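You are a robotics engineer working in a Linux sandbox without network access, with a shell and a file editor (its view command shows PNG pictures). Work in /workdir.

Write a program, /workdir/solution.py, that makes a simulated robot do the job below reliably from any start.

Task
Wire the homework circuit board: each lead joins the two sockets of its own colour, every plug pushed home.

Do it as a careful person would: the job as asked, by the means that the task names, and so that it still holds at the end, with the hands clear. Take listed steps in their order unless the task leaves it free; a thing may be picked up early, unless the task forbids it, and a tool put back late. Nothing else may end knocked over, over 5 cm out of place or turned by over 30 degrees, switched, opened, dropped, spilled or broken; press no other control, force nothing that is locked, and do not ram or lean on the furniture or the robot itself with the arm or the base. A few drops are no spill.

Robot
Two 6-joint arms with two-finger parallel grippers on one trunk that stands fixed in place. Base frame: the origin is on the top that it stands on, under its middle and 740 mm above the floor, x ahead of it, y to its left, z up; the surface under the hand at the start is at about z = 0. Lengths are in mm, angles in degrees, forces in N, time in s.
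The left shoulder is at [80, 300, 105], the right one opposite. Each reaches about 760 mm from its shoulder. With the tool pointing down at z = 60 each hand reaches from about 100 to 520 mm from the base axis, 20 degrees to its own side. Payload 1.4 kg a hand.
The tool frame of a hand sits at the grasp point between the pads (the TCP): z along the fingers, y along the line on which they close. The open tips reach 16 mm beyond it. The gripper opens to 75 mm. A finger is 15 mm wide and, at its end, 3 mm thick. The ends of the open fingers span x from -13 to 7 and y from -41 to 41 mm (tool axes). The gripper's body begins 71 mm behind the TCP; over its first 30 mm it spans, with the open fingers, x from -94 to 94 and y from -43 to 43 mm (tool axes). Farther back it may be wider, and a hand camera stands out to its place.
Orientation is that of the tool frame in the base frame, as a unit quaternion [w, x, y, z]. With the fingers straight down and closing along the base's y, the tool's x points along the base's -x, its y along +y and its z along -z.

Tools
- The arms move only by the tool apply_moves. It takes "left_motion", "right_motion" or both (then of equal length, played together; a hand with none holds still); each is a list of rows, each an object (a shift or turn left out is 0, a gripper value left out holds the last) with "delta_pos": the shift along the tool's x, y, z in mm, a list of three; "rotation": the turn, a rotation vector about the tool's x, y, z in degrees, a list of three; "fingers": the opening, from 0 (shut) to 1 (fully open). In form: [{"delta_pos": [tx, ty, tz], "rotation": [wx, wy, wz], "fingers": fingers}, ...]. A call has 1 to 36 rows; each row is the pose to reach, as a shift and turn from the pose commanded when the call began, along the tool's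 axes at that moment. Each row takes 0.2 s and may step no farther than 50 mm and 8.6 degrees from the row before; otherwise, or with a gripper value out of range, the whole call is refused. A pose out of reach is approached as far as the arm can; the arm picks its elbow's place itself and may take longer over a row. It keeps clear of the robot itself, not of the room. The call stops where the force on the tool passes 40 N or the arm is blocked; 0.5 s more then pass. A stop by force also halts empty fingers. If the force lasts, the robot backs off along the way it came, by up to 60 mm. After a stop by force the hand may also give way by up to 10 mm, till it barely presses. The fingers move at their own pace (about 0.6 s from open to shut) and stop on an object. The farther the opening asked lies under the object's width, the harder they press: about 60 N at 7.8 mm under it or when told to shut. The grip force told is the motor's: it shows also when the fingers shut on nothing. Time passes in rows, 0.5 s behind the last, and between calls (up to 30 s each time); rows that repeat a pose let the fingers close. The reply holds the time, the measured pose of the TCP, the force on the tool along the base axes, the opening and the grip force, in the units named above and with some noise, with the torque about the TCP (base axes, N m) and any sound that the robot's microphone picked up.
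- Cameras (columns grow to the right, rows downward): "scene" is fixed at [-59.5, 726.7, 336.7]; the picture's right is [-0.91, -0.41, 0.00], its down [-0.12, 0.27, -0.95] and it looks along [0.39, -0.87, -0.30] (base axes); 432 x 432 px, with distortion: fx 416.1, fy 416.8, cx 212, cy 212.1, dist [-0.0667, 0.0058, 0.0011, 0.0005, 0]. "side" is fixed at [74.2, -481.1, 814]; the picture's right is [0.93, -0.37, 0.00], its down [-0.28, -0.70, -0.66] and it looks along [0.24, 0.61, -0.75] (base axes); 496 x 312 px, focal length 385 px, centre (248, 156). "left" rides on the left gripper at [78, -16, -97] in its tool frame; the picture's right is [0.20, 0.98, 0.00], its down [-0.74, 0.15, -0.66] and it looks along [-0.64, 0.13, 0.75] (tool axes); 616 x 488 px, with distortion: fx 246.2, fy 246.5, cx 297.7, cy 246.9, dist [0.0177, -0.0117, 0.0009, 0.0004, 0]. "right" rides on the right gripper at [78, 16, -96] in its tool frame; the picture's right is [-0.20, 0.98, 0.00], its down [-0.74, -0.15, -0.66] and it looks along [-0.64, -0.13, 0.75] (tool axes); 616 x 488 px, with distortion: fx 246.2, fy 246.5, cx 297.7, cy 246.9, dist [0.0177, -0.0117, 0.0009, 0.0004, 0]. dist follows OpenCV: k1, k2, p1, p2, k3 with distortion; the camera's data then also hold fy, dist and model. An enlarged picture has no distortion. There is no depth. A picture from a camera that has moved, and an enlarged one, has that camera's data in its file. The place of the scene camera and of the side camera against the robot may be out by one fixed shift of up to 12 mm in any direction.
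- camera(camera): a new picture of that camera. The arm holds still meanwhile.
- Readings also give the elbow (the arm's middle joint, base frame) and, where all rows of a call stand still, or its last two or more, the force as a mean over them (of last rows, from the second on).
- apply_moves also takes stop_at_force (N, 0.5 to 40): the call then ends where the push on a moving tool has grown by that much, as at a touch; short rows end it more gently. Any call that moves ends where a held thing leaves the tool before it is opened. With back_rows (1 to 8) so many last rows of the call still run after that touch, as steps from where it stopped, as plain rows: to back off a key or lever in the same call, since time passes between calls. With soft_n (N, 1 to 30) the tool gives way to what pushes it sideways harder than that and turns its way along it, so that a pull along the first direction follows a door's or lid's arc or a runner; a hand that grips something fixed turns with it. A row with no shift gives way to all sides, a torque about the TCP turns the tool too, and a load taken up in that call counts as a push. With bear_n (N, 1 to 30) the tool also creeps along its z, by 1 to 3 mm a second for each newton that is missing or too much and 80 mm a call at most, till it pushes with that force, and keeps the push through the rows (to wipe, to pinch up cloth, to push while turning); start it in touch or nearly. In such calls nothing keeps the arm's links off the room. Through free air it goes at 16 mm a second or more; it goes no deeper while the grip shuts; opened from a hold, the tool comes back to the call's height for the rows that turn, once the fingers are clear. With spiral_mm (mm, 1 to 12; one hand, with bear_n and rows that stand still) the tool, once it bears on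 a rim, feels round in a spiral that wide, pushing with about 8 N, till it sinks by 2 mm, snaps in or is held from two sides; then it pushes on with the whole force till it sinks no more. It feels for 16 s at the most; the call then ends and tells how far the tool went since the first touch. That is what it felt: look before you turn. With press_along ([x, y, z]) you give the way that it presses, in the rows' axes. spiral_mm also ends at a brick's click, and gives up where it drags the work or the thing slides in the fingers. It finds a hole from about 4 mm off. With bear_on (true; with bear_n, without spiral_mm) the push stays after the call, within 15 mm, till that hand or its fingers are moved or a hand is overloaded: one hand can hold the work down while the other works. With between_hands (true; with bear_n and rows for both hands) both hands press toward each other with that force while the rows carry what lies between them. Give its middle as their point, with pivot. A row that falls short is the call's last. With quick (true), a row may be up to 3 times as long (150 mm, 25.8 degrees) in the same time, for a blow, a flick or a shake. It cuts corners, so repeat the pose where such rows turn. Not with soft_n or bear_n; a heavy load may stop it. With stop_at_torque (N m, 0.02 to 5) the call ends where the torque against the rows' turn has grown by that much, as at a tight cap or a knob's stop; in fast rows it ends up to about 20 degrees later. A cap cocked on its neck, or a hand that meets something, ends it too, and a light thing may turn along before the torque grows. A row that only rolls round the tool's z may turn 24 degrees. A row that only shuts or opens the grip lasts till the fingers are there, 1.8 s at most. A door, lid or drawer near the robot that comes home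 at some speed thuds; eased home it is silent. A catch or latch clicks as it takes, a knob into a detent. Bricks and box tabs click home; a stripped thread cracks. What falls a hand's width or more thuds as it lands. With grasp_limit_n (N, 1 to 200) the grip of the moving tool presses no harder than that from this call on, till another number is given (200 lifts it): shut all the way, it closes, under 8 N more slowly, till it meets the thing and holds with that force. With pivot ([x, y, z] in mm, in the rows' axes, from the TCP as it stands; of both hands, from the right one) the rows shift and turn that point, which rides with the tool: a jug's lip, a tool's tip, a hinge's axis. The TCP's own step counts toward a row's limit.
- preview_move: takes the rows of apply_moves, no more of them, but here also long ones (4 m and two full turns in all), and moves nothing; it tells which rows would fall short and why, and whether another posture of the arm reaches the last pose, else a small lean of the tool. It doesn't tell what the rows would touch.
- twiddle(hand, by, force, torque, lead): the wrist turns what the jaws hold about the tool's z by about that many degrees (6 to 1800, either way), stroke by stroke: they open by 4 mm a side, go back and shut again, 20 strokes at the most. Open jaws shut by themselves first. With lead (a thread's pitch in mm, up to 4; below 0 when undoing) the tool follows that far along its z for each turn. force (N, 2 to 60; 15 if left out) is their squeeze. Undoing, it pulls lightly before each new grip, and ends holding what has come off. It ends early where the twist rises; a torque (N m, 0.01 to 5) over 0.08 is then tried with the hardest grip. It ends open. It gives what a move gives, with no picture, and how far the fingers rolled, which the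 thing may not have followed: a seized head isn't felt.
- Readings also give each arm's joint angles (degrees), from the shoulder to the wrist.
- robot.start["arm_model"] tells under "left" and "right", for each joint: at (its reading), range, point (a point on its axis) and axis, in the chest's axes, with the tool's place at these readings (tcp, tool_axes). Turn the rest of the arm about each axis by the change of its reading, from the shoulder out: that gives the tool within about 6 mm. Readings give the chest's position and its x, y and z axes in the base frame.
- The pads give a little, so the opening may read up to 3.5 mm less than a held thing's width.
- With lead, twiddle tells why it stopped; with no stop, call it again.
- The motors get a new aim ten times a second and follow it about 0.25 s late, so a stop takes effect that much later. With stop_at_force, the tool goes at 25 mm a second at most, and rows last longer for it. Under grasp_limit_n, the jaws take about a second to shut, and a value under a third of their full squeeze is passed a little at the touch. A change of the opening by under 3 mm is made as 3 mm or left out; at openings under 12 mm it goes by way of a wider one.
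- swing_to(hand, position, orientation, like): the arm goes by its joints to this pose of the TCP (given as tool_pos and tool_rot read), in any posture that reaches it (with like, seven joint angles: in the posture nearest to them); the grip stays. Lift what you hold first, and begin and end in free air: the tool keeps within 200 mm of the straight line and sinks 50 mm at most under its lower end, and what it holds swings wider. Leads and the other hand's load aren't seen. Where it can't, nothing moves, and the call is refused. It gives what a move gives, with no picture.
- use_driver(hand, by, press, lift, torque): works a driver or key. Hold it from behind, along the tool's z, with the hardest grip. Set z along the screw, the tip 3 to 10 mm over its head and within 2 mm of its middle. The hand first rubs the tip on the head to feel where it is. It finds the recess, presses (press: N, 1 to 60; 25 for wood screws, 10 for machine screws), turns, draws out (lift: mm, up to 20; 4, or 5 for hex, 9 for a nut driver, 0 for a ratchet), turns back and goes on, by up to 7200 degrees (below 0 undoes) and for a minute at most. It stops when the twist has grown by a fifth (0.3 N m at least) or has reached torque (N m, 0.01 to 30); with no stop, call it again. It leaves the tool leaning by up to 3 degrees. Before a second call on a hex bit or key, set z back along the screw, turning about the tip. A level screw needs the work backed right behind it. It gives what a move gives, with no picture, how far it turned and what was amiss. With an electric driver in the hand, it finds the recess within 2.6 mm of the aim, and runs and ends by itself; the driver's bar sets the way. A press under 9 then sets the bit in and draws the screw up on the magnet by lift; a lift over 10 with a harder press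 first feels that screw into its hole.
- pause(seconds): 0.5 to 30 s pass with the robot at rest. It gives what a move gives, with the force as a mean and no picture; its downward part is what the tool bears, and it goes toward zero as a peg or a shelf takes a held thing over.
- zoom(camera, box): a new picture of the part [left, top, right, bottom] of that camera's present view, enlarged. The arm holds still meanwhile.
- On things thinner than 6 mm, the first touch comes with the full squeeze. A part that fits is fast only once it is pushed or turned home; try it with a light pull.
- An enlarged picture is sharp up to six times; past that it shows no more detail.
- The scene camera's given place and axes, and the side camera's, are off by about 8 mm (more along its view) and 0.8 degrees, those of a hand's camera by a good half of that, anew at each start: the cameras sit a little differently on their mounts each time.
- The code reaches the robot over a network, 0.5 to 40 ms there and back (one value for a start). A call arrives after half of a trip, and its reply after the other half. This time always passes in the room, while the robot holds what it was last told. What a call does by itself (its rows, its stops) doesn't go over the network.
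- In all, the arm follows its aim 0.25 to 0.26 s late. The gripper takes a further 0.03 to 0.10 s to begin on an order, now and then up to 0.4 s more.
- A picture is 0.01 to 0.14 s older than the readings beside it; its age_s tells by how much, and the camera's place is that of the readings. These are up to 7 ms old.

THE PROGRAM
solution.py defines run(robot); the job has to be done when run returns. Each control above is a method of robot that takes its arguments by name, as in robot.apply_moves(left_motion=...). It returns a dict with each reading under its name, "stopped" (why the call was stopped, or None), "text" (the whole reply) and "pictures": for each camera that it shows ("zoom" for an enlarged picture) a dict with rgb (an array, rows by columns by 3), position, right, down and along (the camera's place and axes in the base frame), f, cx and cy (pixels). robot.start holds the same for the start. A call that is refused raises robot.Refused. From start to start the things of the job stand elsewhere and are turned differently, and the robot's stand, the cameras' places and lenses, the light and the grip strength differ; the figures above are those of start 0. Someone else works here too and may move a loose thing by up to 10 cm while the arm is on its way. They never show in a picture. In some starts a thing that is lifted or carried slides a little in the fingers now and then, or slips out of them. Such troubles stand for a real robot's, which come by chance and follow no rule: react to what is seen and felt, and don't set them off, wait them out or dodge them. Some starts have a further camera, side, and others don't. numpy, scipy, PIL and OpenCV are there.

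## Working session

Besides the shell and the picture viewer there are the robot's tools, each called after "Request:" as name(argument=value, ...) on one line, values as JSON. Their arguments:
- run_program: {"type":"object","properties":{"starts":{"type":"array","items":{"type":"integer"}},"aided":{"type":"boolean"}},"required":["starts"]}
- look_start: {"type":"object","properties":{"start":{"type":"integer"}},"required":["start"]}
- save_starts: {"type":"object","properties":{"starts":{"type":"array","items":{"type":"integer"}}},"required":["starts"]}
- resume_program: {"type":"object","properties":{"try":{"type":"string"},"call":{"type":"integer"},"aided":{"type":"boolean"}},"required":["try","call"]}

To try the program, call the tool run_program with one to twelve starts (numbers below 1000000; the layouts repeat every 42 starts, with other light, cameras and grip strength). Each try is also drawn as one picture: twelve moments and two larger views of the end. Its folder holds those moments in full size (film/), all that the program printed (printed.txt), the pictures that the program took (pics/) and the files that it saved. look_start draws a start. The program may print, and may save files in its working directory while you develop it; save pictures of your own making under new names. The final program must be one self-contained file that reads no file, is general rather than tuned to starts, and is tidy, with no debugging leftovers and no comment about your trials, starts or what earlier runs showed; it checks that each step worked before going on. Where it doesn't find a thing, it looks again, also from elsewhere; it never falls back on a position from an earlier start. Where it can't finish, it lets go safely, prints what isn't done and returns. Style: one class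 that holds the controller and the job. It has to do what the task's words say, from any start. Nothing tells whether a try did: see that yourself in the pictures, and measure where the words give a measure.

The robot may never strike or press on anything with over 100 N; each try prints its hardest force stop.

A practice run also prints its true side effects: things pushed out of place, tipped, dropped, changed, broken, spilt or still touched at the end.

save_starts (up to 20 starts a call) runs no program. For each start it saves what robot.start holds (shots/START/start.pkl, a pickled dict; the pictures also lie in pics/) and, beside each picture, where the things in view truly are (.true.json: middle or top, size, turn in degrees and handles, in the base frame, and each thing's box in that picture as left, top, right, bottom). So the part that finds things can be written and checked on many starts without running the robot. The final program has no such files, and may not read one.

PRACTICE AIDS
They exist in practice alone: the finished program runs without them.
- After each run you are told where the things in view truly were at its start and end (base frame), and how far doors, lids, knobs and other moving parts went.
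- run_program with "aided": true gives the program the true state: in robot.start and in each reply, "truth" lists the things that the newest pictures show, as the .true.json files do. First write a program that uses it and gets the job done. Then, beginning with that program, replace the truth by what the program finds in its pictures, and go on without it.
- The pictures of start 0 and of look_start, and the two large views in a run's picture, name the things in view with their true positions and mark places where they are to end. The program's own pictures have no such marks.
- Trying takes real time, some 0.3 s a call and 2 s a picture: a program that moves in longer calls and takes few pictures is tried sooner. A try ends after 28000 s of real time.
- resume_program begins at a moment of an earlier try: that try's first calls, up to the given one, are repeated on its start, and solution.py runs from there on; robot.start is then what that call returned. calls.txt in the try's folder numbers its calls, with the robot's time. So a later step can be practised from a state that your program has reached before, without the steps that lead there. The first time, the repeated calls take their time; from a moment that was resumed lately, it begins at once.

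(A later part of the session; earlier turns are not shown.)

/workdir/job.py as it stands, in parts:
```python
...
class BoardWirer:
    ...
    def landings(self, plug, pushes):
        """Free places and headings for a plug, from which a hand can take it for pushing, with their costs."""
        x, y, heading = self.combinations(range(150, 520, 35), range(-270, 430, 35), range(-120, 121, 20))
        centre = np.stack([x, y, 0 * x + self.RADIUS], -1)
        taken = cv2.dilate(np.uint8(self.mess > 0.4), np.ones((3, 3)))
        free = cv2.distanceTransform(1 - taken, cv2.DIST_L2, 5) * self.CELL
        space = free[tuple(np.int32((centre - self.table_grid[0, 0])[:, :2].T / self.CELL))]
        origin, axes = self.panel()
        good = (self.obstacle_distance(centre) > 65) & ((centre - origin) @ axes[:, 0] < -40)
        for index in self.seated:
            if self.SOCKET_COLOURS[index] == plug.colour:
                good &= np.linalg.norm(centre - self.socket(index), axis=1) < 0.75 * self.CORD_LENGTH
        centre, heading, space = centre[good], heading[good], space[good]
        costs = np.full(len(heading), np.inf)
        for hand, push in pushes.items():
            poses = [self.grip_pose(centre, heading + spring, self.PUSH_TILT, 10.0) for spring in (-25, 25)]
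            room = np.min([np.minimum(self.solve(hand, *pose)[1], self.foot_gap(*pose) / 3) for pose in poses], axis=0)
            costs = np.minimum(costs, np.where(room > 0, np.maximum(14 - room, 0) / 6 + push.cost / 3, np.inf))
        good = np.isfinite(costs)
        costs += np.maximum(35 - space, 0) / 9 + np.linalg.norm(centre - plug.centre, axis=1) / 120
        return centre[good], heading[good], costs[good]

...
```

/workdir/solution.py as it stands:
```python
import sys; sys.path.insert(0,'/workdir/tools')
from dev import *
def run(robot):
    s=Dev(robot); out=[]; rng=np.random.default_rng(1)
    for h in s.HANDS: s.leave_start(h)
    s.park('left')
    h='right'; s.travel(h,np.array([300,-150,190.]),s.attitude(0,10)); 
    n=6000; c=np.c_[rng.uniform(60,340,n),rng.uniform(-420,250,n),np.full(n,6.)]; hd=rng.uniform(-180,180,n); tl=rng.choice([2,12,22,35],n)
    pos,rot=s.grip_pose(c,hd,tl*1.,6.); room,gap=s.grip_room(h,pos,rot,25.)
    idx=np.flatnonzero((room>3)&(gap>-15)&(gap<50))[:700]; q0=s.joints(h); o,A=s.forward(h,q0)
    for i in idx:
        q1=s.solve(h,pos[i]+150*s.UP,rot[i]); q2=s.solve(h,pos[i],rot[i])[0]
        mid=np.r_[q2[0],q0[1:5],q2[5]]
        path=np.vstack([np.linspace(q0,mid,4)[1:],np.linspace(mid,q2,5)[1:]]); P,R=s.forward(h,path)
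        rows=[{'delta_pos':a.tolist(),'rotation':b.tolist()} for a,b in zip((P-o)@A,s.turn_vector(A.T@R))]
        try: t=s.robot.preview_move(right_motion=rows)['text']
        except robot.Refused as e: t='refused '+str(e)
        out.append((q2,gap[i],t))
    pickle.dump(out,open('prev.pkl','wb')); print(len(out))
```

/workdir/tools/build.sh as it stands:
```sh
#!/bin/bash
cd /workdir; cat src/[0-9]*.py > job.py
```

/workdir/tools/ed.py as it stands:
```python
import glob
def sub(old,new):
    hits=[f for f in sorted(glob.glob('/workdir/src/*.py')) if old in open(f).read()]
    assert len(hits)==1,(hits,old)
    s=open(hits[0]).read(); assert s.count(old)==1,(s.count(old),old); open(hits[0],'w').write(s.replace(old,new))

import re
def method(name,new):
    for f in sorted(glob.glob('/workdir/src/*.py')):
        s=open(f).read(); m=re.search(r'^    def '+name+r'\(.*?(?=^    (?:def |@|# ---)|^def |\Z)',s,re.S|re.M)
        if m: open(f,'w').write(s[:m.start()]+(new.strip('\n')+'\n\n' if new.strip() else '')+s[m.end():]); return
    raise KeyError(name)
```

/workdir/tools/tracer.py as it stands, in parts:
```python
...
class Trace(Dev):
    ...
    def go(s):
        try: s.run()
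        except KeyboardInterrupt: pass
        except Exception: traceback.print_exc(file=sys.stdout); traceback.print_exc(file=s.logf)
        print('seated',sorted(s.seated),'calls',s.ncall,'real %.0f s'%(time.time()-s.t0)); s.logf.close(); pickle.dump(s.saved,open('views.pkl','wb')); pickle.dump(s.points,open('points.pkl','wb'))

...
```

```bash
cd /workdir && cat src/80_handle.py src/90_job.py; cat tools/tracer.py
```

```text
    # ------------------------------------------------------------------ handling plugs

    def touch_down(self, hand, pos, rot):
        """Lowers a hand till it rests lightly on what lies at about the height of this pose."""
        self.move(hand, pos - self.UP, rot, stride=8.0)
        for depth in (6.0, 11.0, 16.0):
            height = self.pose(hand)[0][2]
            self.follow(hand, [self.solve(hand, pos - depth * self.UP, rot)[0]], start=self.aims[hand])
            if height - self.pose(hand)[0][2] < 2.5:
                break
        rest = np.r_[pos[:2], self.pose(hand)[0][2]]
        self.follow(hand, [self.solve(hand, rest, rot)[0]], start=self.aims[hand])

    def pick(self, grip):
        """Takes a lying plug between the fingertips and lifts it."""
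        hand, plug = grip.hand, grip.plug

        def pose(centre, height):
            heading = self.bearing(plug.axis) + grip.flip + grip.skew
            pos, rot = self.grip_pose(centre, heading, grip.tilt, grip.ahead, grip.roll, grip.opening)
            return pos + height * self.UP, rot

        self.park(self.other(hand))
        self.travel(hand, *pose(plug.centre, 45.0), lowest=90.0, opening=60.0)
        seen = self.inspect(hand, plug, 45.0)
        if seen is None or abs(seen.axis @ plug.axis) < 0.9 or np.linalg.norm(seen.centre - plug.centre) > 18:
            raise self.Trouble(f"the {plug.colour} plug is not where it was seen")
        seen.axis *= np.sign(seen.axis @ plug.axis)
        plug = seen
        self.move(hand, *pose(plug.centre, 18.0), opening=grip.opening)
        view = self.close_look(hand, plug.centre, 32.0)
        seen = self.fit_lying(view, plug.colour, plug.centre, plug.axis)
        if seen.support > 0.6:
            plug = seen
        self.hints = [hint for hint in self.hints if np.linalg.norm(hint.centre - plug.centre) > 20]
        # The touch tells how high the table is, and so how far along the line of sight the plug lies.
        centre, sight, table = plug.centre, plug.centre - view.origin, 0.0
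        for again in (False, True):
            if again:
                self.move(hand, *pose(centre, table + 7.0), stride=8.0)
            self.touch_down(hand, *pose(centre, table))
            pos, rot = self.pose(hand)
            table = pos[2] - self.fingertip_depth(rot, grip.opening)
            centre = view.origin + sight * (table + self.RADIUS - view.origin[2]) / sight[2]
            if np.linalg.norm(pose(centre, table)[0] - pos) < 3.0:
                break
        self.set_jaws(hand, 0.0)
        axis = self.unit(plug.axis * (1, 1, 0) @ rot * (1, 0, 1))
        self.held = self.grasp(hand, plug.colour, (centre - pos) @ rot * (1, 0, 1), axis)
        if not 9.0 < self.width(hand) < 13.0:
            self.let_go()
            self.expect(plug.colour, centre)
            raise self.Trouble(f"the fingers did not close on the {plug.colour} plug alone")
        self.shift(hand, 45 * self.UP)
        self.check_held()

    def check_held(self):
        grip = self.held
        if self.width(grip.hand) < 7.5:
            self.held = None
            self.expect(grip.colour, self.pose(grip.hand)[0])
            raise self.Trouble(f"the {grip.colour} plug slipped out of the fingers")

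    def expect(self, colour, point):
        """Notes that a plug should lie on the table under a point."""
        self.hints.append(SimpleNamespace(colour=colour, centre=np.r_[point[:2], self.RADIUS], score=2.0))

    def let_go(self):
        """Opens the fingers a little and takes them off the plug."""
        hand, self.held = self.held.hand, None
        self.set_jaws(hand, 24.0)
        pos, rot = self.pose(hand)
        self.move(hand, pos + 30 * self.UP - 15 * rot[:, 2], rot)

    def lay_down(self, pos, rot):
        """Lays the held plug on the table, with the tool at this pose."""
        grip = self.held
        self.travel(grip.hand, pos + 35 * self.UP, rot, lowest=90.0, stride=25.0)
        self.check_held()
        self.touch_down(grip.hand, pos, rot)
        self.let_go()
        self.expect(grip.colour, pos + rot @ grip.centre)

    def hold_board(self, push):
        """Presses the board down on the table with the other hand's shut fingers. Gives whether they rest on it."""
        hand, rot, corner, spot = push.holder, push.rot, self.FINGER_OUTLINE[2], self.BARE_SPOTS[push.spot]
        origin, axes = self.panel()
        planned = origin + axes @ spot - rot @ corner
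        self.travel(hand, planned + 50 * self.UP, rot, lowest=150.0, opening=0.0)
        self.holder = hand
        self.locate_socket(push.hand, push.index)
        origin, axes = self.panel()
        pos = origin + axes @ spot - rot @ corner
        if np.linalg.norm(pos - planned) > 10:
            return False
        self.move(hand, pos + 22 * self.UP, rot)
        self.touch_down(hand, pos, rot)
        rest = self.joints(hand)
        for share in (0.4, 0.7, 1.0):
            self.exert(hand, -share * push.force * rot[2], corner, rest)
            now, rot_now = self.pose(hand)
            tip = (now + rot_now @ corner - origin) @ axes
            near = min(self.box_distance(tip * (1, 1, 0) + 45 * self.UP, *box) for box in self.FITTINGS)
            if not (tip[0] > 4 and abs(tip[1]) < 167 and abs(tip[2] - spot[2]) < 10 + 10 * share and near > 2):
                self.failed_holds[hand][push.spot] += 1
                return False
        return True

    def free_board(self):
        if self.holder:
            hand, self.holder = self.holder, None
            self.relax(hand)
            self.shift(hand, 30 * self.UP)
            self.park(hand)

    def locate_socket(self, hand, index):
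        """Looks at the panel, which may have been moved, and gives the place and the inward axis of a socket."""
        view = self.snap(hand)
        self.loosen_panel(3.0, 1.0)
        fit = self.see_panel(view, search=True)
        if fit is None:
            raise self.Trouble("the panel is not to be seen")
        return self.seen_socket(view, fit, index), view.axes @ fit.axes[:, 0]

    def offset(self, grip, socket):
        """Where the tip of the held plug is, from a socket, in the panel's axes."""
        pos, rot = self.pose(grip.hand)
        return (pos + rot @ self.tip(grip) - socket) @ self.panel()[1]

    def pin_aims(self, push, places, force, leans=(0.0, 0.0, 0.0)):
        """Joint aims that press the tip of the held plug along its axis with a force, at these places and leans."""
        grip = self.held
        places, leans = np.broadcast_arrays(places, leans)
        rot = self.socket_pose(grip, places, 0.0, push.roll)[1]
        rot = self.turn(leans) @ self.align(rot @ grip.axis, push.inward) @ rot
        joints = self.solve(grip.hand, places - rot @ self.tip(grip), rot)[0]
        return joints + self.strain(grip.hand, joints, force * grip.axis, self.tip(grip))

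    def spiral(self, radius, count, phase=0.0):
        """Vectors in the panel's plane that circle in from a radius to nothing."""
        angles = phase + 0.62 * np.arange(count)
        circle = np.stack([0 * angles, np.cos(angles), np.sin(angles)], -1) @ self.panel()[1].T
        return np.linspace(radius, 0, count)[:, None] * circle

    def bring_to_socket(self):
        """Carries the held plug in front of a free socket of its colour, and gives the plan for pushing it in."""
        grip, hand = self.held, self.held.hand
        self.see_held(grip)
        for _ in range(3):
            holds = self.hold_options(self.other(hand))
            plans = [self.plan_push(grip, index, holds) for index in self.free_sockets(grip.colour)]
            if not any(plans):
                raise self.Trouble(f"the {grip.colour} plug cannot be pushed in as it is held")
            push = min(filter(None, plans), key=lambda plan: plan.cost)
            planned = self.socket(push.index)
            stands = [self.socket_pose(grip, planned + rise * self.UP, gap, push.roll, dip)
                      for gap, rise, dip in ((70, 8, 30), (55, 5, 30), (45, 0, 35), (45, 15, 20), (30, 15, 0))]
            stand = next((stand for stand in stands if self.solve(hand, *stand)[1] > 3), stands[-1])
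            self.travel(hand, *stand, lowest=90.0, stride=25.0)
            self.check_held()
            slid = self.see_held(grip)
            if np.linalg.norm(self.locate_socket(hand, push.index)[0] - planned) < 10 and slid < 7:
                return push
        raise self.Trouble("the board or the held plug keeps moving")

    def touch_panel(self, push):
        """Sets the pin on the panel just above its socket. Gives the place aimed at and that of the hole."""
        grip, hand = self.held, self.held.hand
        socket = self.socket(push.index)
        for gap, rise in ((26.0, 2.0), (13.0, 6.0)):
            self.move(hand, *self.socket_pose(grip, socket + rise * self.UP, gap, push.roll), stride=8.0)
            self.check_held()
            self.see_held(grip)
            planned = socket
            socket, push.inward = self.locate_socket(hand, push.index)
            if np.linalg.norm(socket - planned) > 20:
                raise self.Trouble("the board has moved")
        place = socket + 6 * self.UP
        self.follow(hand, [self.pin_aims(push, place, force) for force in (0.0, self.FEEL_FORCE)], stride=6.0)
        # The camera tells the tip's direction well but its distance badly; the touch supplies that.
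        socket, push.inward = self.locate_socket(hand, push.index)
        sight = self.pose(hand)[1] @ (self.tip(grip) - self.camera_in_tool(hand)[0])
        depth = self.offset(grip, socket)[0]
        return place, socket + sight / (sight @ push.inward) * (depth if depth < 4.5 else -2.5)

    def feel_for_hole(self, push, place, hole):
        """Rubs the pin round on the panel in shrinking spirals till it sinks in. Gives whether it did."""
        grip, axes = self.held, self.panel()[1]
        for radius in (2.5, 4.0, 5.5, 7.0, 9.0):
            place = place - axes @ (self.offset(grip, hole) * (0, 1, 1))
            places = place + self.spiral(radius, 22, radius)
            self.play(grip.hand, self.pin_aims(push, places, self.FEEL_FORCE), self.aims[grip.hand])
            if self.offset(grip, hole)[0] > 2.7:
                return True
        return False

    def plug_in(self, push):
        """Guides the pin of the held plug into its socket and pushes it home."""
        grip, hand = self.held, self.held.hand
        for _ in range(3):
            place, hole = self.touch_panel(push)
            if self.feel_for_hole(push, place, hole):
                grip.index = push.index
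                if self.push_home(push, hole):
                    return
                grip.index = None
            self.draw_back(push, hole)
        raise self.Trouble(f"the {grip.colour} plug did not go into its socket")

    def draw_back(self, push, hole):
        """Takes the pin straight back from the panel, or out of its socket."""
        grip, normal = self.held, self.panel()[1][:, 0]
        pos, rot = self.pose(grip.hand)
        tip = pos + rot @ self.tip(grip)
        if self.offset(grip, hole)[0] > 3.0:
            self.follow(grip.hand, [self.pin_aims(push, tip, -4.0)], stride=10.0, start=self.aims[grip.hand])
        self.follow(grip.hand, [self.pin_aims(push, tip - 30 * normal, 0.0)], stride=10.0, start=self.aims[grip.hand])

    def push_home(self, push, hole):
        """Pushes the held plug in with a slight wobble, harder step by step. Gives whether it went home."""
        grip, hand, full = self.held, self.held.hand, self.TIP - self.FRONT
        home = hole + self.panel()[1] @ np.r_[full, self.offset(grip, hole)[1:]]
        most = self.strength(hand, self.joints(hand), grip.axis, self.tip(grip))
        self.snapped = False
        for force in self.PUSH_FORCES:
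            aims = self.pin_aims(push, home, min(force, most), self.spiral(2.5, 16, force))
            self.play(hand, np.vstack([self.sample_path(hand, [self.aims[hand], aims[0]], 12.0), aims]), self.aims[hand])
            gave_way = self.offset(grip, hole)[0] > full + 0.5 * force + 3
            if self.snapped or gave_way or force > most or np.linalg.norm(self.reading[hand + "_ft_force"]) > 30:
                break
        self.relax(hand)
        return self.snapped or self.offset(grip, self.locate_socket(hand, push.index)[0])[0] > full - 5

    # ------------------------------------------------------------------ the job

    def wire(self, colour):
        """Puts one more plug of a colour into a socket, or lays it down so that this can be done next."""
        grip = self.plan(self.find_plugs(colour))
        self.pick(grip)
        if grip.landing:
            self.lay_down(*grip.landing)
            return
        for _ in range(3):
            push = self.bring_to_socket()
            if self.hold_board(push):
                self.plug_in(push)
                self.leave_socket()
                return
            self.free_board()
        raise self.Trouble("the board cannot be held")

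    def leave_socket(self):
        """Takes both hands off a plug that is in a socket, and looks at it."""
        index = self.held.index
        self.set_jaws(self.held.hand, 24.0)
        self.seated.add(index)
        self.gaps.pop(index, None)
        self.free_board()
        self.let_go()
        self.check_sockets([index])

    def press_again(self, index):
        """Takes hold of a plug that stands off its socket, and pushes it home."""
        self.seated.discard(index)
        grips = [self.usual_grip(hand, self.SOCKET_COLOURS[index]) for hand in self.HANDS]
        plans = [(self.plan_push(grip, index, self.hold_options(self.other(grip.hand))), grip) for grip in grips]
        self.seated.add(index)
        if not any(push for push, _ in plans):
            raise self.Trouble(f"no hand can reach the plug in socket {index + 1}")
        push, grip = min((plan for plan in plans if plan[0]), key=lambda plan: plan[0].cost)
        hand, gap = grip.hand, self.gaps[index] + self.FRONT - self.TIP
        self.park(push.holder)
        pos, rot = self.socket_pose(grip, self.socket(index), gap, push.roll)
        self.travel(hand, pos + 30 * self.UP - 20 * self.panel()[1][:, 0], rot, lowest=100.0, opening=26.0)
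        for rise in (14.0, 0.0, 0.0):
            socket, push.inward = self.locate_socket(hand, index)
            self.move(hand, *self.socket_pose(grip, socket + rise * self.UP, gap, push.roll), stride=8.0)
        self.set_jaws(hand, 0.0)
        self.held, grip.index = grip, index
        self.check_held()
        self.see_held(grip)
        if self.hold_board(push):
            self.push_home(push, socket)
        self.leave_socket()

    def check_sockets(self, indices):
        """Looks how far the plugs in these sockets stand off the panel, from other sides where they are hidden."""
        for aside in (0.0, 45.0, -45.0):
            point = np.mean([self.socket(i) for i in indices], axis=0) + self.panel()[1] @ (-20, aside, 0)
            view = self.overlook(point, 140.0)
            fit = view and self.fit_panel(view, *self.panel())
            for index in indices if fit else []:
                gap = self.standoff(view, fit, index)
                if gap is not None:
                    self.gaps[index] = min(gap, self.gaps.get(index, gap))
                elif fit.rims[index] >= 22:         # nothing hides the disc: the socket is empty
                    self.seated.discard(index)
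            indices = [index for index in indices if index in self.seated and self.gaps.get(index, 99) > self.HOME_GAP]
            if not indices:
                return

    def proud_plugs(self):
        return [index for index in sorted(self.seated) if self.gaps.get(index, 0.0) > self.HOME_GAP]

    def review(self):
        """Looks at all the sockets afresh. Gives whether every plug is home."""
        self.gaps = {}
        for indices in ([0, 1, 2], [3, 4], [5, 6, 7]):
            self.check_sockets(indices)
        return len(self.seated) == len(self.SOCKETS) and not self.proud_plugs()

    def put_away(self):
        """Lays a plug that is still in a hand on a free place of the table, or leaves it in its socket."""
        held = self.held
        if held is None:
            return
        if held.index is not None:
            self.leave_socket()
            return
        pos, rot = self.pose(held.hand)
        plug = SimpleNamespace(colour=held.colour, centre=pos + rot @ held.centre, axis=rot @ held.axis)
        flip = 0.0 if held.axis[0] < 0 else 180.0
        tilt = np.degrees(np.arcsin(abs(held.axis[2])))
        grip = SimpleNamespace(hand=held.hand, plug=plug, flip=flip, tilt=tilt, ahead=self.lead_in_fingers(tilt), cost=0.0)
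        if not self.plan_landing(grip, self.landings(plug, self.plan_pushes(held.colour))):
            origin, axes = self.panel()
            grip.landing = self.grip_pose(origin - 110 * axes[:, 0], self.state[-1], tilt, grip.ahead)
        self.lay_down(*grip.landing)

    def recover(self):
        """Leaves both hands empty and clear after a step that failed."""
        for _ in range(3):
            try:
                for hand in self.HANDS:
                    self.relax(hand)
                self.free_board()
                self.put_away()
                return
            except self.Trouble as trouble:
                print(trouble)
        if self.held:
            self.set_jaws(self.held.hand, 24.0)
            self.held = None

    def next_colour(self):
        """A lead that is half done comes first; leads that gave trouble wait."""
        order = ("black", "red", "blue", "yellow")
        wanted = [colour for colour in order if self.free_sockets(colour)]
        return min(wanted, key=lambda colour: (self.setbacks[colour] // 3, len(self.free_sockets(colour))), default=None)

    def prepare(self):
        """Calibrates the arms that are not calibrated yet."""
        for hand in self.HANDS if not self.board_known else []:
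            if self.pose(hand)[0][2] < 170:
                self.leave_start(hand)
        for hand in self.HANDS[::-1]:
            if hand not in self.calibrated:
                self.park(self.other(hand))
                self.calibrate(hand)
                self.calibrated.add(hand)

    def step(self):
        """Does the next piece of the job. Gives whether all is done."""
        self.prepare()
        colour, proud = self.next_colour(), self.proud_plugs()
        if proud and self.repeats[proud[0]] < 3:
            self.repeats[proud[0]] += 1
            self.press_again(proud[0])
        elif colour:
            try:
                self.wire(colour)
            except self.Trouble:
                self.setbacks[colour] += 1
                raise
        else:
            return bool(proud) or self.review()
        return False

    def run(self):
        for _ in range(self.MOST_STEPS):
            try:
                if self.step():
                    break
            except self.Trouble as trouble:
                print(trouble)
                self.recover()
        for hand in self.HANDS * 2:
            try:
                self.park(hand)
            except self.Trouble as trouble:
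                print(trouble)
        for index, colour in enumerate(self.SOCKET_COLOURS):
            if index not in self.seated or index in self.proud_plugs():
                print(f"Not done: the {colour} plug is not home in socket {index + 1} from the left.")


def run(robot):
    BoardWirer(robot).run()
"""verbose subclass for practice runs (not part of the final program)"""
import sys,time,traceback,pickle; sys.path.insert(0,'/workdir/tools')
from dev import *
class Trace(Dev):
    limit=None; troubles=0; patience=99
    def __init__(s,robot):
        s.logf=open('trace.txt','w'); s.t0=time.time(); s.saved=[]; s.points={}; super().__init__(robot)
    def log(s,*a):
        print(f'[{s.ncall} {s.reading["time_s"]:.0f}s]',*a,file=s.logf); s.logf.flush()
    def st(s,h):
        r=s.reading; p,R=s.pose(h); return f'pos {p} w {r[h+"_width"]} F {r[h+"_ft_force"]} T {r[h+"_ft_torque"]}'
    def tp(s,colour,near):
        c=[(np.linalg.norm(b-near),b,s.bearing(d),t) for a,b,d,t in s.true_plugs() if a==colour]
        if not c: return ''
        c=min(c,key=lambda x:x[0]); return f'true {c[1]} {c[2]:.0f} tilt {c[3]}'
    def command(s,name,**k):
        r=super().command(name,**k)
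        extra={a:b for a,b in r.items() if not a.startswith(('left_','right_','chest','text','pictures','truth','time','stopped','left joints','right joints','stops so'))}
        if r['stopped'] or extra: s.log('    reply',r['stopped'],extra)
        return r
    def snap(s,hand,box=None):
        v=super().snap(hand,box); v.n=s.ncall
        s.saved.append(dict(n=s.ncall,hand=hand,joints=v.joints,opening=v.opening,state=s.state.copy(),seated=set(s.seated),other=s.joints(s.other(hand)),
                            held=s.held and (s.held.colour,s.held.centre.copy(),s.held.axis.copy()),truth=s.true_plugs(),board=s.true_panel()))
        return v
    def note_table(s,view):
        f=super().note_table(view); s.log('survey',view.hand,view.tool[0].round(),' '.join(f'{p.colour}({p.centre[0]:.0f},{p.centre[1]:.0f},{s.bearing(p.axis):.0f}|{p.score:.2f})' for p in f)); return f
    def inspect(s,hand,hint,reach=55.):
        p=super().inspect(hand,hint,reach)
        s.log('  inspect',hint.colour,hint.centre[:2].round(),'->',p and f'{p.centre} {s.bearing(p.axis):.0f} score {p.score:.2f} lead {p.lead:.2f} sup {p.support:.2f}',s.tp(hint.colour,hint.centre)); return p
    def plan(s,plugs):
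        g=super().plan(plugs)
        s.log('PLAN',g.plug.colour,g.plug.centre[:2].round(),g.hand,'flip',g.flip,'skew',g.skew,'roll',g.roll,'tilt',g.tilt,'ahead %.1f'%g.ahead,'open',g.opening,'cost %.1f'%g.cost,'land',g.landing and (g.landing[0].round(),round(s.bearing(g.landing[1][:,1])-90+g.flip))); return g
    def fit_lying(s,view,colour,centre,axis):
        f=super().fit_lying(view,colour,centre,axis)
        if sys._getframe(1).f_code.co_name=='pick': s.log('  low look',f.centre,'%.0f'%s.bearing(f.axis),'sup %.2f'%f.support)
        return f
    def touch_down(s,hand,pos,rot):
        super().touch_down(hand,pos,rot); s.log('  touch',hand,'off',s.pose(hand)[0]-pos,'F',s.reading[hand+'_ft_force'])
    def pick(s,g):
        super().pick(g); s.log('  picked w',s.width(g.hand),s.reading[g.hand+'_finger_force'],'held',s.held.centre)
    def set_jaws(s,hand,o):
        super().set_jaws(hand,o)
        if o==0: s.log('  shut',s.width(hand))
    def permitted(s,hand,pos,rot):
        n=s.ncall; ok=super().permitted(hand,pos,rot)
        if s.ncall>n: s.log('  preview',hand,pos.round(),'%.0f'%s.foot_gap(pos,rot),ok)
        return ok
    def see_held(s,g):
        c,a=g.centre.copy(),g.axis.copy(); f=super().see_held(g); up=np.cross([0,1,0],a)*-1
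        s.log('  held change along %.1f up %.1f side %.1f pitch %.1f tip %.1f looks %d'%((g.centre-c)@a,(g.centre-c)@up,g.centre[1]-c[1],np.degrees(g.axis@up),f,len(g.edges))); s.saved[-1]['fit']=(g.centre.copy(),g.axis.copy()); return f
    def bring_to_socket(s):
        p=super().bring_to_socket(); s.log('  push',p.index,'roll',p.roll,'holder',s.BARE_SPOTS[p.spot],'hd %.0f'%(s.bearing(p.rot[:,1])-90),'tilt %.0f'%np.degrees(np.arccos(-p.rot[2,2])),'force %.0f'%p.force,'cost %.1f'%p.cost); return p
    def hold_board(s,p):
        ok=super().hold_board(p); o,A=s.panel(); P,R=s.pose(p.holder)
        s.log('  holding',(P+R@s.FINGER_OUTLINE[2]-o)@A,'F',s.reading[p.holder+'_ft_force'],'turn',s.turn_vector(R@p.rot.T),'' if ok else 'FAILED HOLD'); return ok
    def locate_socket(s,hand,index):
        before=s.socket(index); k=super().locate_socket(hand,index); s.log('  socket moved',k[0]-before,'vs filtered',k[0]-s.socket(index),'lean',np.degrees(k[1]@s.panel()[1])[1:]); return k
    def offset(s,grip,socket):
        o=super().offset(grip,socket)
        if getattr(s,'_n',0)!=s.ncall:
            s._n=s.ncall; P,R=s.pose(grip.hand); A=s.panel()[1]; F=np.array(s.reading[grip.hand+'_ft_force'])@A
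            s.log('    tip',sys._getframe(1).f_code.co_name[:5],o,'axis',np.degrees((R@grip.axis)@A)[1:],'F',F.round(),'lag %.0f'%np.linalg.norm(s.lag(grip.hand)))
        return o
    def pin_aims(s,push,places,force,*a):
        s.force=force; return super().pin_aims(push,places,force,*a)
    def push_home(s,push,hole):
        ok=super().push_home(push,hole); s.offset(s.held,hole); s.log('   pushed',ok,'snap',s.snapped,'at %.0f N'%s.force); return ok
    def standoff(s,view,fit,index):
        g=super().standoff(view,fit,index); tp=s.true_panel(); t=''
        if tp is not None:
            A=s.turn([0,0,tp[1]]); so=tp[0]+A@s.SOCKETS[index]
            c=[(b+4*d-so)@A for a,b,d,_ in s.true_plugs() if a==s.SOCKET_COLOURS[index]]
            if c: t=f'true gap {-min(c,key=np.linalg.norm)[0]-10:.1f} board {tp[0][:2]} {tp[1]}'
        s.log('CHECK',index,'gap',g if g is None else round(g,1),'fit',fit and fit.support,'rim',fit and fit.rims[index],t); return g
    def step(s):
        if s.limit is not None and len(s.seated)>=s.limit or s.troubles>=s.patience: raise KeyboardInterrupt
        s.checkpoint()
        try: return super().step()
        except s.Trouble as t: s.log('TROUBLE',t); s.troubles+=1; raise
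    def checkpoint(s):
        keep=('state','cov','aims','board_known','seated','mess','held','holder','setbacks','gaps','calibrated','failed_holds','repeats','mounts','chains')
        from types import SimpleNamespace
        import copy; d=copy.deepcopy({k:getattr(s,k) for k in keep}); d['hints']=[SimpleNamespace(colour=h.colour,centre=h.centre,score=h.score) for h in s.hints]
        d['start']={k:v for k,v in s.robot.start.items()} if s.ncall==0 else None; d['mess']=np.float16(s.mess)
        s.points[s.ncall]=d; s.log('STEP seated',sorted(s.seated))
    def go(s):
        try: s.run()
        except KeyboardInterrupt: pass
        except Exception: traceback.print_exc(file=sys.stdout); traceback.print_exc(file=s.logf)
        print('seated',sorted(s.seated),'calls',s.ncall,'real %.0f s'%(time.time()-s.t0)); s.logf.close(); pickle.dump(s.saved,open('views.pkl','wb')); pickle.dump(s.points,open('points.pkl','wb'))

def resumed(robot,run,n,cls=None):
    """a Trace at the state that a traced run had at its STEP after call n"""
    pts=pickle.load(open(f'/workdir/runs/{run}/points.pkl','rb'))
    class R:
        start=pts[0]['start']; Refused=robot.Refused
        def __getattr__(w,name): return getattr(robot,name)
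    s=(cls or Trace)(R()); s.reading=robot.start; s.points[0]=pts[0]
    s.__dict__.update({k:v for k,v in pts[n].items() if k!='start'}); s.mess=np.float32(s.mess); s.ncall=n
    return s
```

```bash
cd /workdir && python - <<'E'
import sys; sys.path.insert(0,'tools')
from ed import *
sub("free = cv2.distanceTransform(1 - taken, cv2.DIST_L2, 5) * self.CELL","free = np.minimum(cv2.distanceTransform(1 - taken, cv2.DIST_L2, 5), 100) * self.CELL")
E
bash tools/build.sh; cat > tools/stub.py <<'E'
import sys; sys.path.insert(0,'/workdir/tools')
from tracer import *
def run(robot):
    w=Trace(robot); w.patience=8; w.go()
E
cp tools/stub.py solution.py; cat tools/dev.py; cat tools/summ.py; nproc; free -g
```

```text
"""dev helpers (not part of the final program)"""
import sys, time, pickle, traceback
import numpy as np
sys.path.insert(0,'/workdir'); sys.path.insert(0,'/workdir/tools')
np.set_printoptions(precision=1,suppress=True,linewidth=170)
from job import BoardWirer
class Dev(BoardWirer):
    def __init__(s,robot):
        s.truth={}; s.views=[]; s.ncall=0
        outer=s
        class Wrap:
            start=robot.start; Refused=robot.Refused
            def __getattr__(w,name):
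                f=getattr(robot,name)
                def g(**k):
                    outer.ncall+=1
                    r=f(**k); outer.note(r); return r
                return g
        s.note(robot.start)
        super().__init__(Wrap())
    def note(s,r):
        if 'truth' in r and r['truth']:
            t=r['truth']; t=t['things'] if isinstance(t,dict) else t
            s.last_truth=t
            for th in t:
                if 'circuit board' in th['name']: s.truth['board']=th
    def true_panel(s):
        b=s.truth.get('board')
        if b is None: return None
        yaw=b['yaw']+90; return np.r_[b['centre'][:2],44.]+s.turn([0,0,yaw])@[-50,0,0],yaw
    def true_plugs(s):
        out=[]
        for th in getattr(s,'last_truth',[]):
            if 'banana' in th['name']:
                d=s.towards(np.array(th['yaw']+90.)); out.append((th['name'].split()[0],np.array(th['centre'])-4*d,d,th['tilt']))
        return out
    def report(s,tag=''):
        tp=s.true_panel(); sd=np.sqrt(np.diag(s.cov))
        print(f'[{s.ncall}] {tag} panel',s.state[-4:],'sd',sd[-4:],'true',tp)
        for i,h in enumerate(s.HANDS):
            b=s.state[i*18:i*18+18]; print('   ',h,'off',b[:6],'cam',b[6:9],b[9:12],'sag',b[12:15],'base',b[15:18],'| sd',sd[i*18:i*18+12])
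"""short summary of traced runs"""
import sys,re,glob
for pat in sys.argv[1:]:
  for d in sorted(glob.glob(f'/workdir/runs/{pat}*')):
    try: L=open(d+'/trace.txt').read().splitlines()
    except Exception: continue
    push=[re.search(r'pushed (\w+) snap (\w+) at (\d+)',l) for l in L]; push=[m[3]+('' if m[2]=='True' else '?' if m[1]=='True' else '!') for m in push if m]
    chk=[re.search(r'CHECK (\d) gap (\S+)',l) for l in L]; chk=[f'{m[1]}:{m[2]}' for m in chk if m]
    print(d.split('/')[-1],L[-1].split(']')[0]+']','plans',sum('PLAN' in l for l in L),'feels',sum('tip feel' in l for l in L),'N',' '.join(push),'|',' '.join(chk))
    for l in L:
        if 'TROUBLE' in l or 'FAILED' in l or 'Error' in l or ('reply' in l and "{'heard': 'snap'}" not in l): print('     ',l[:190])
2
               total        used        free      shared  buff/cache   available
Mem:               3           0           3           0           0           3
Swap:              0           0           0
```

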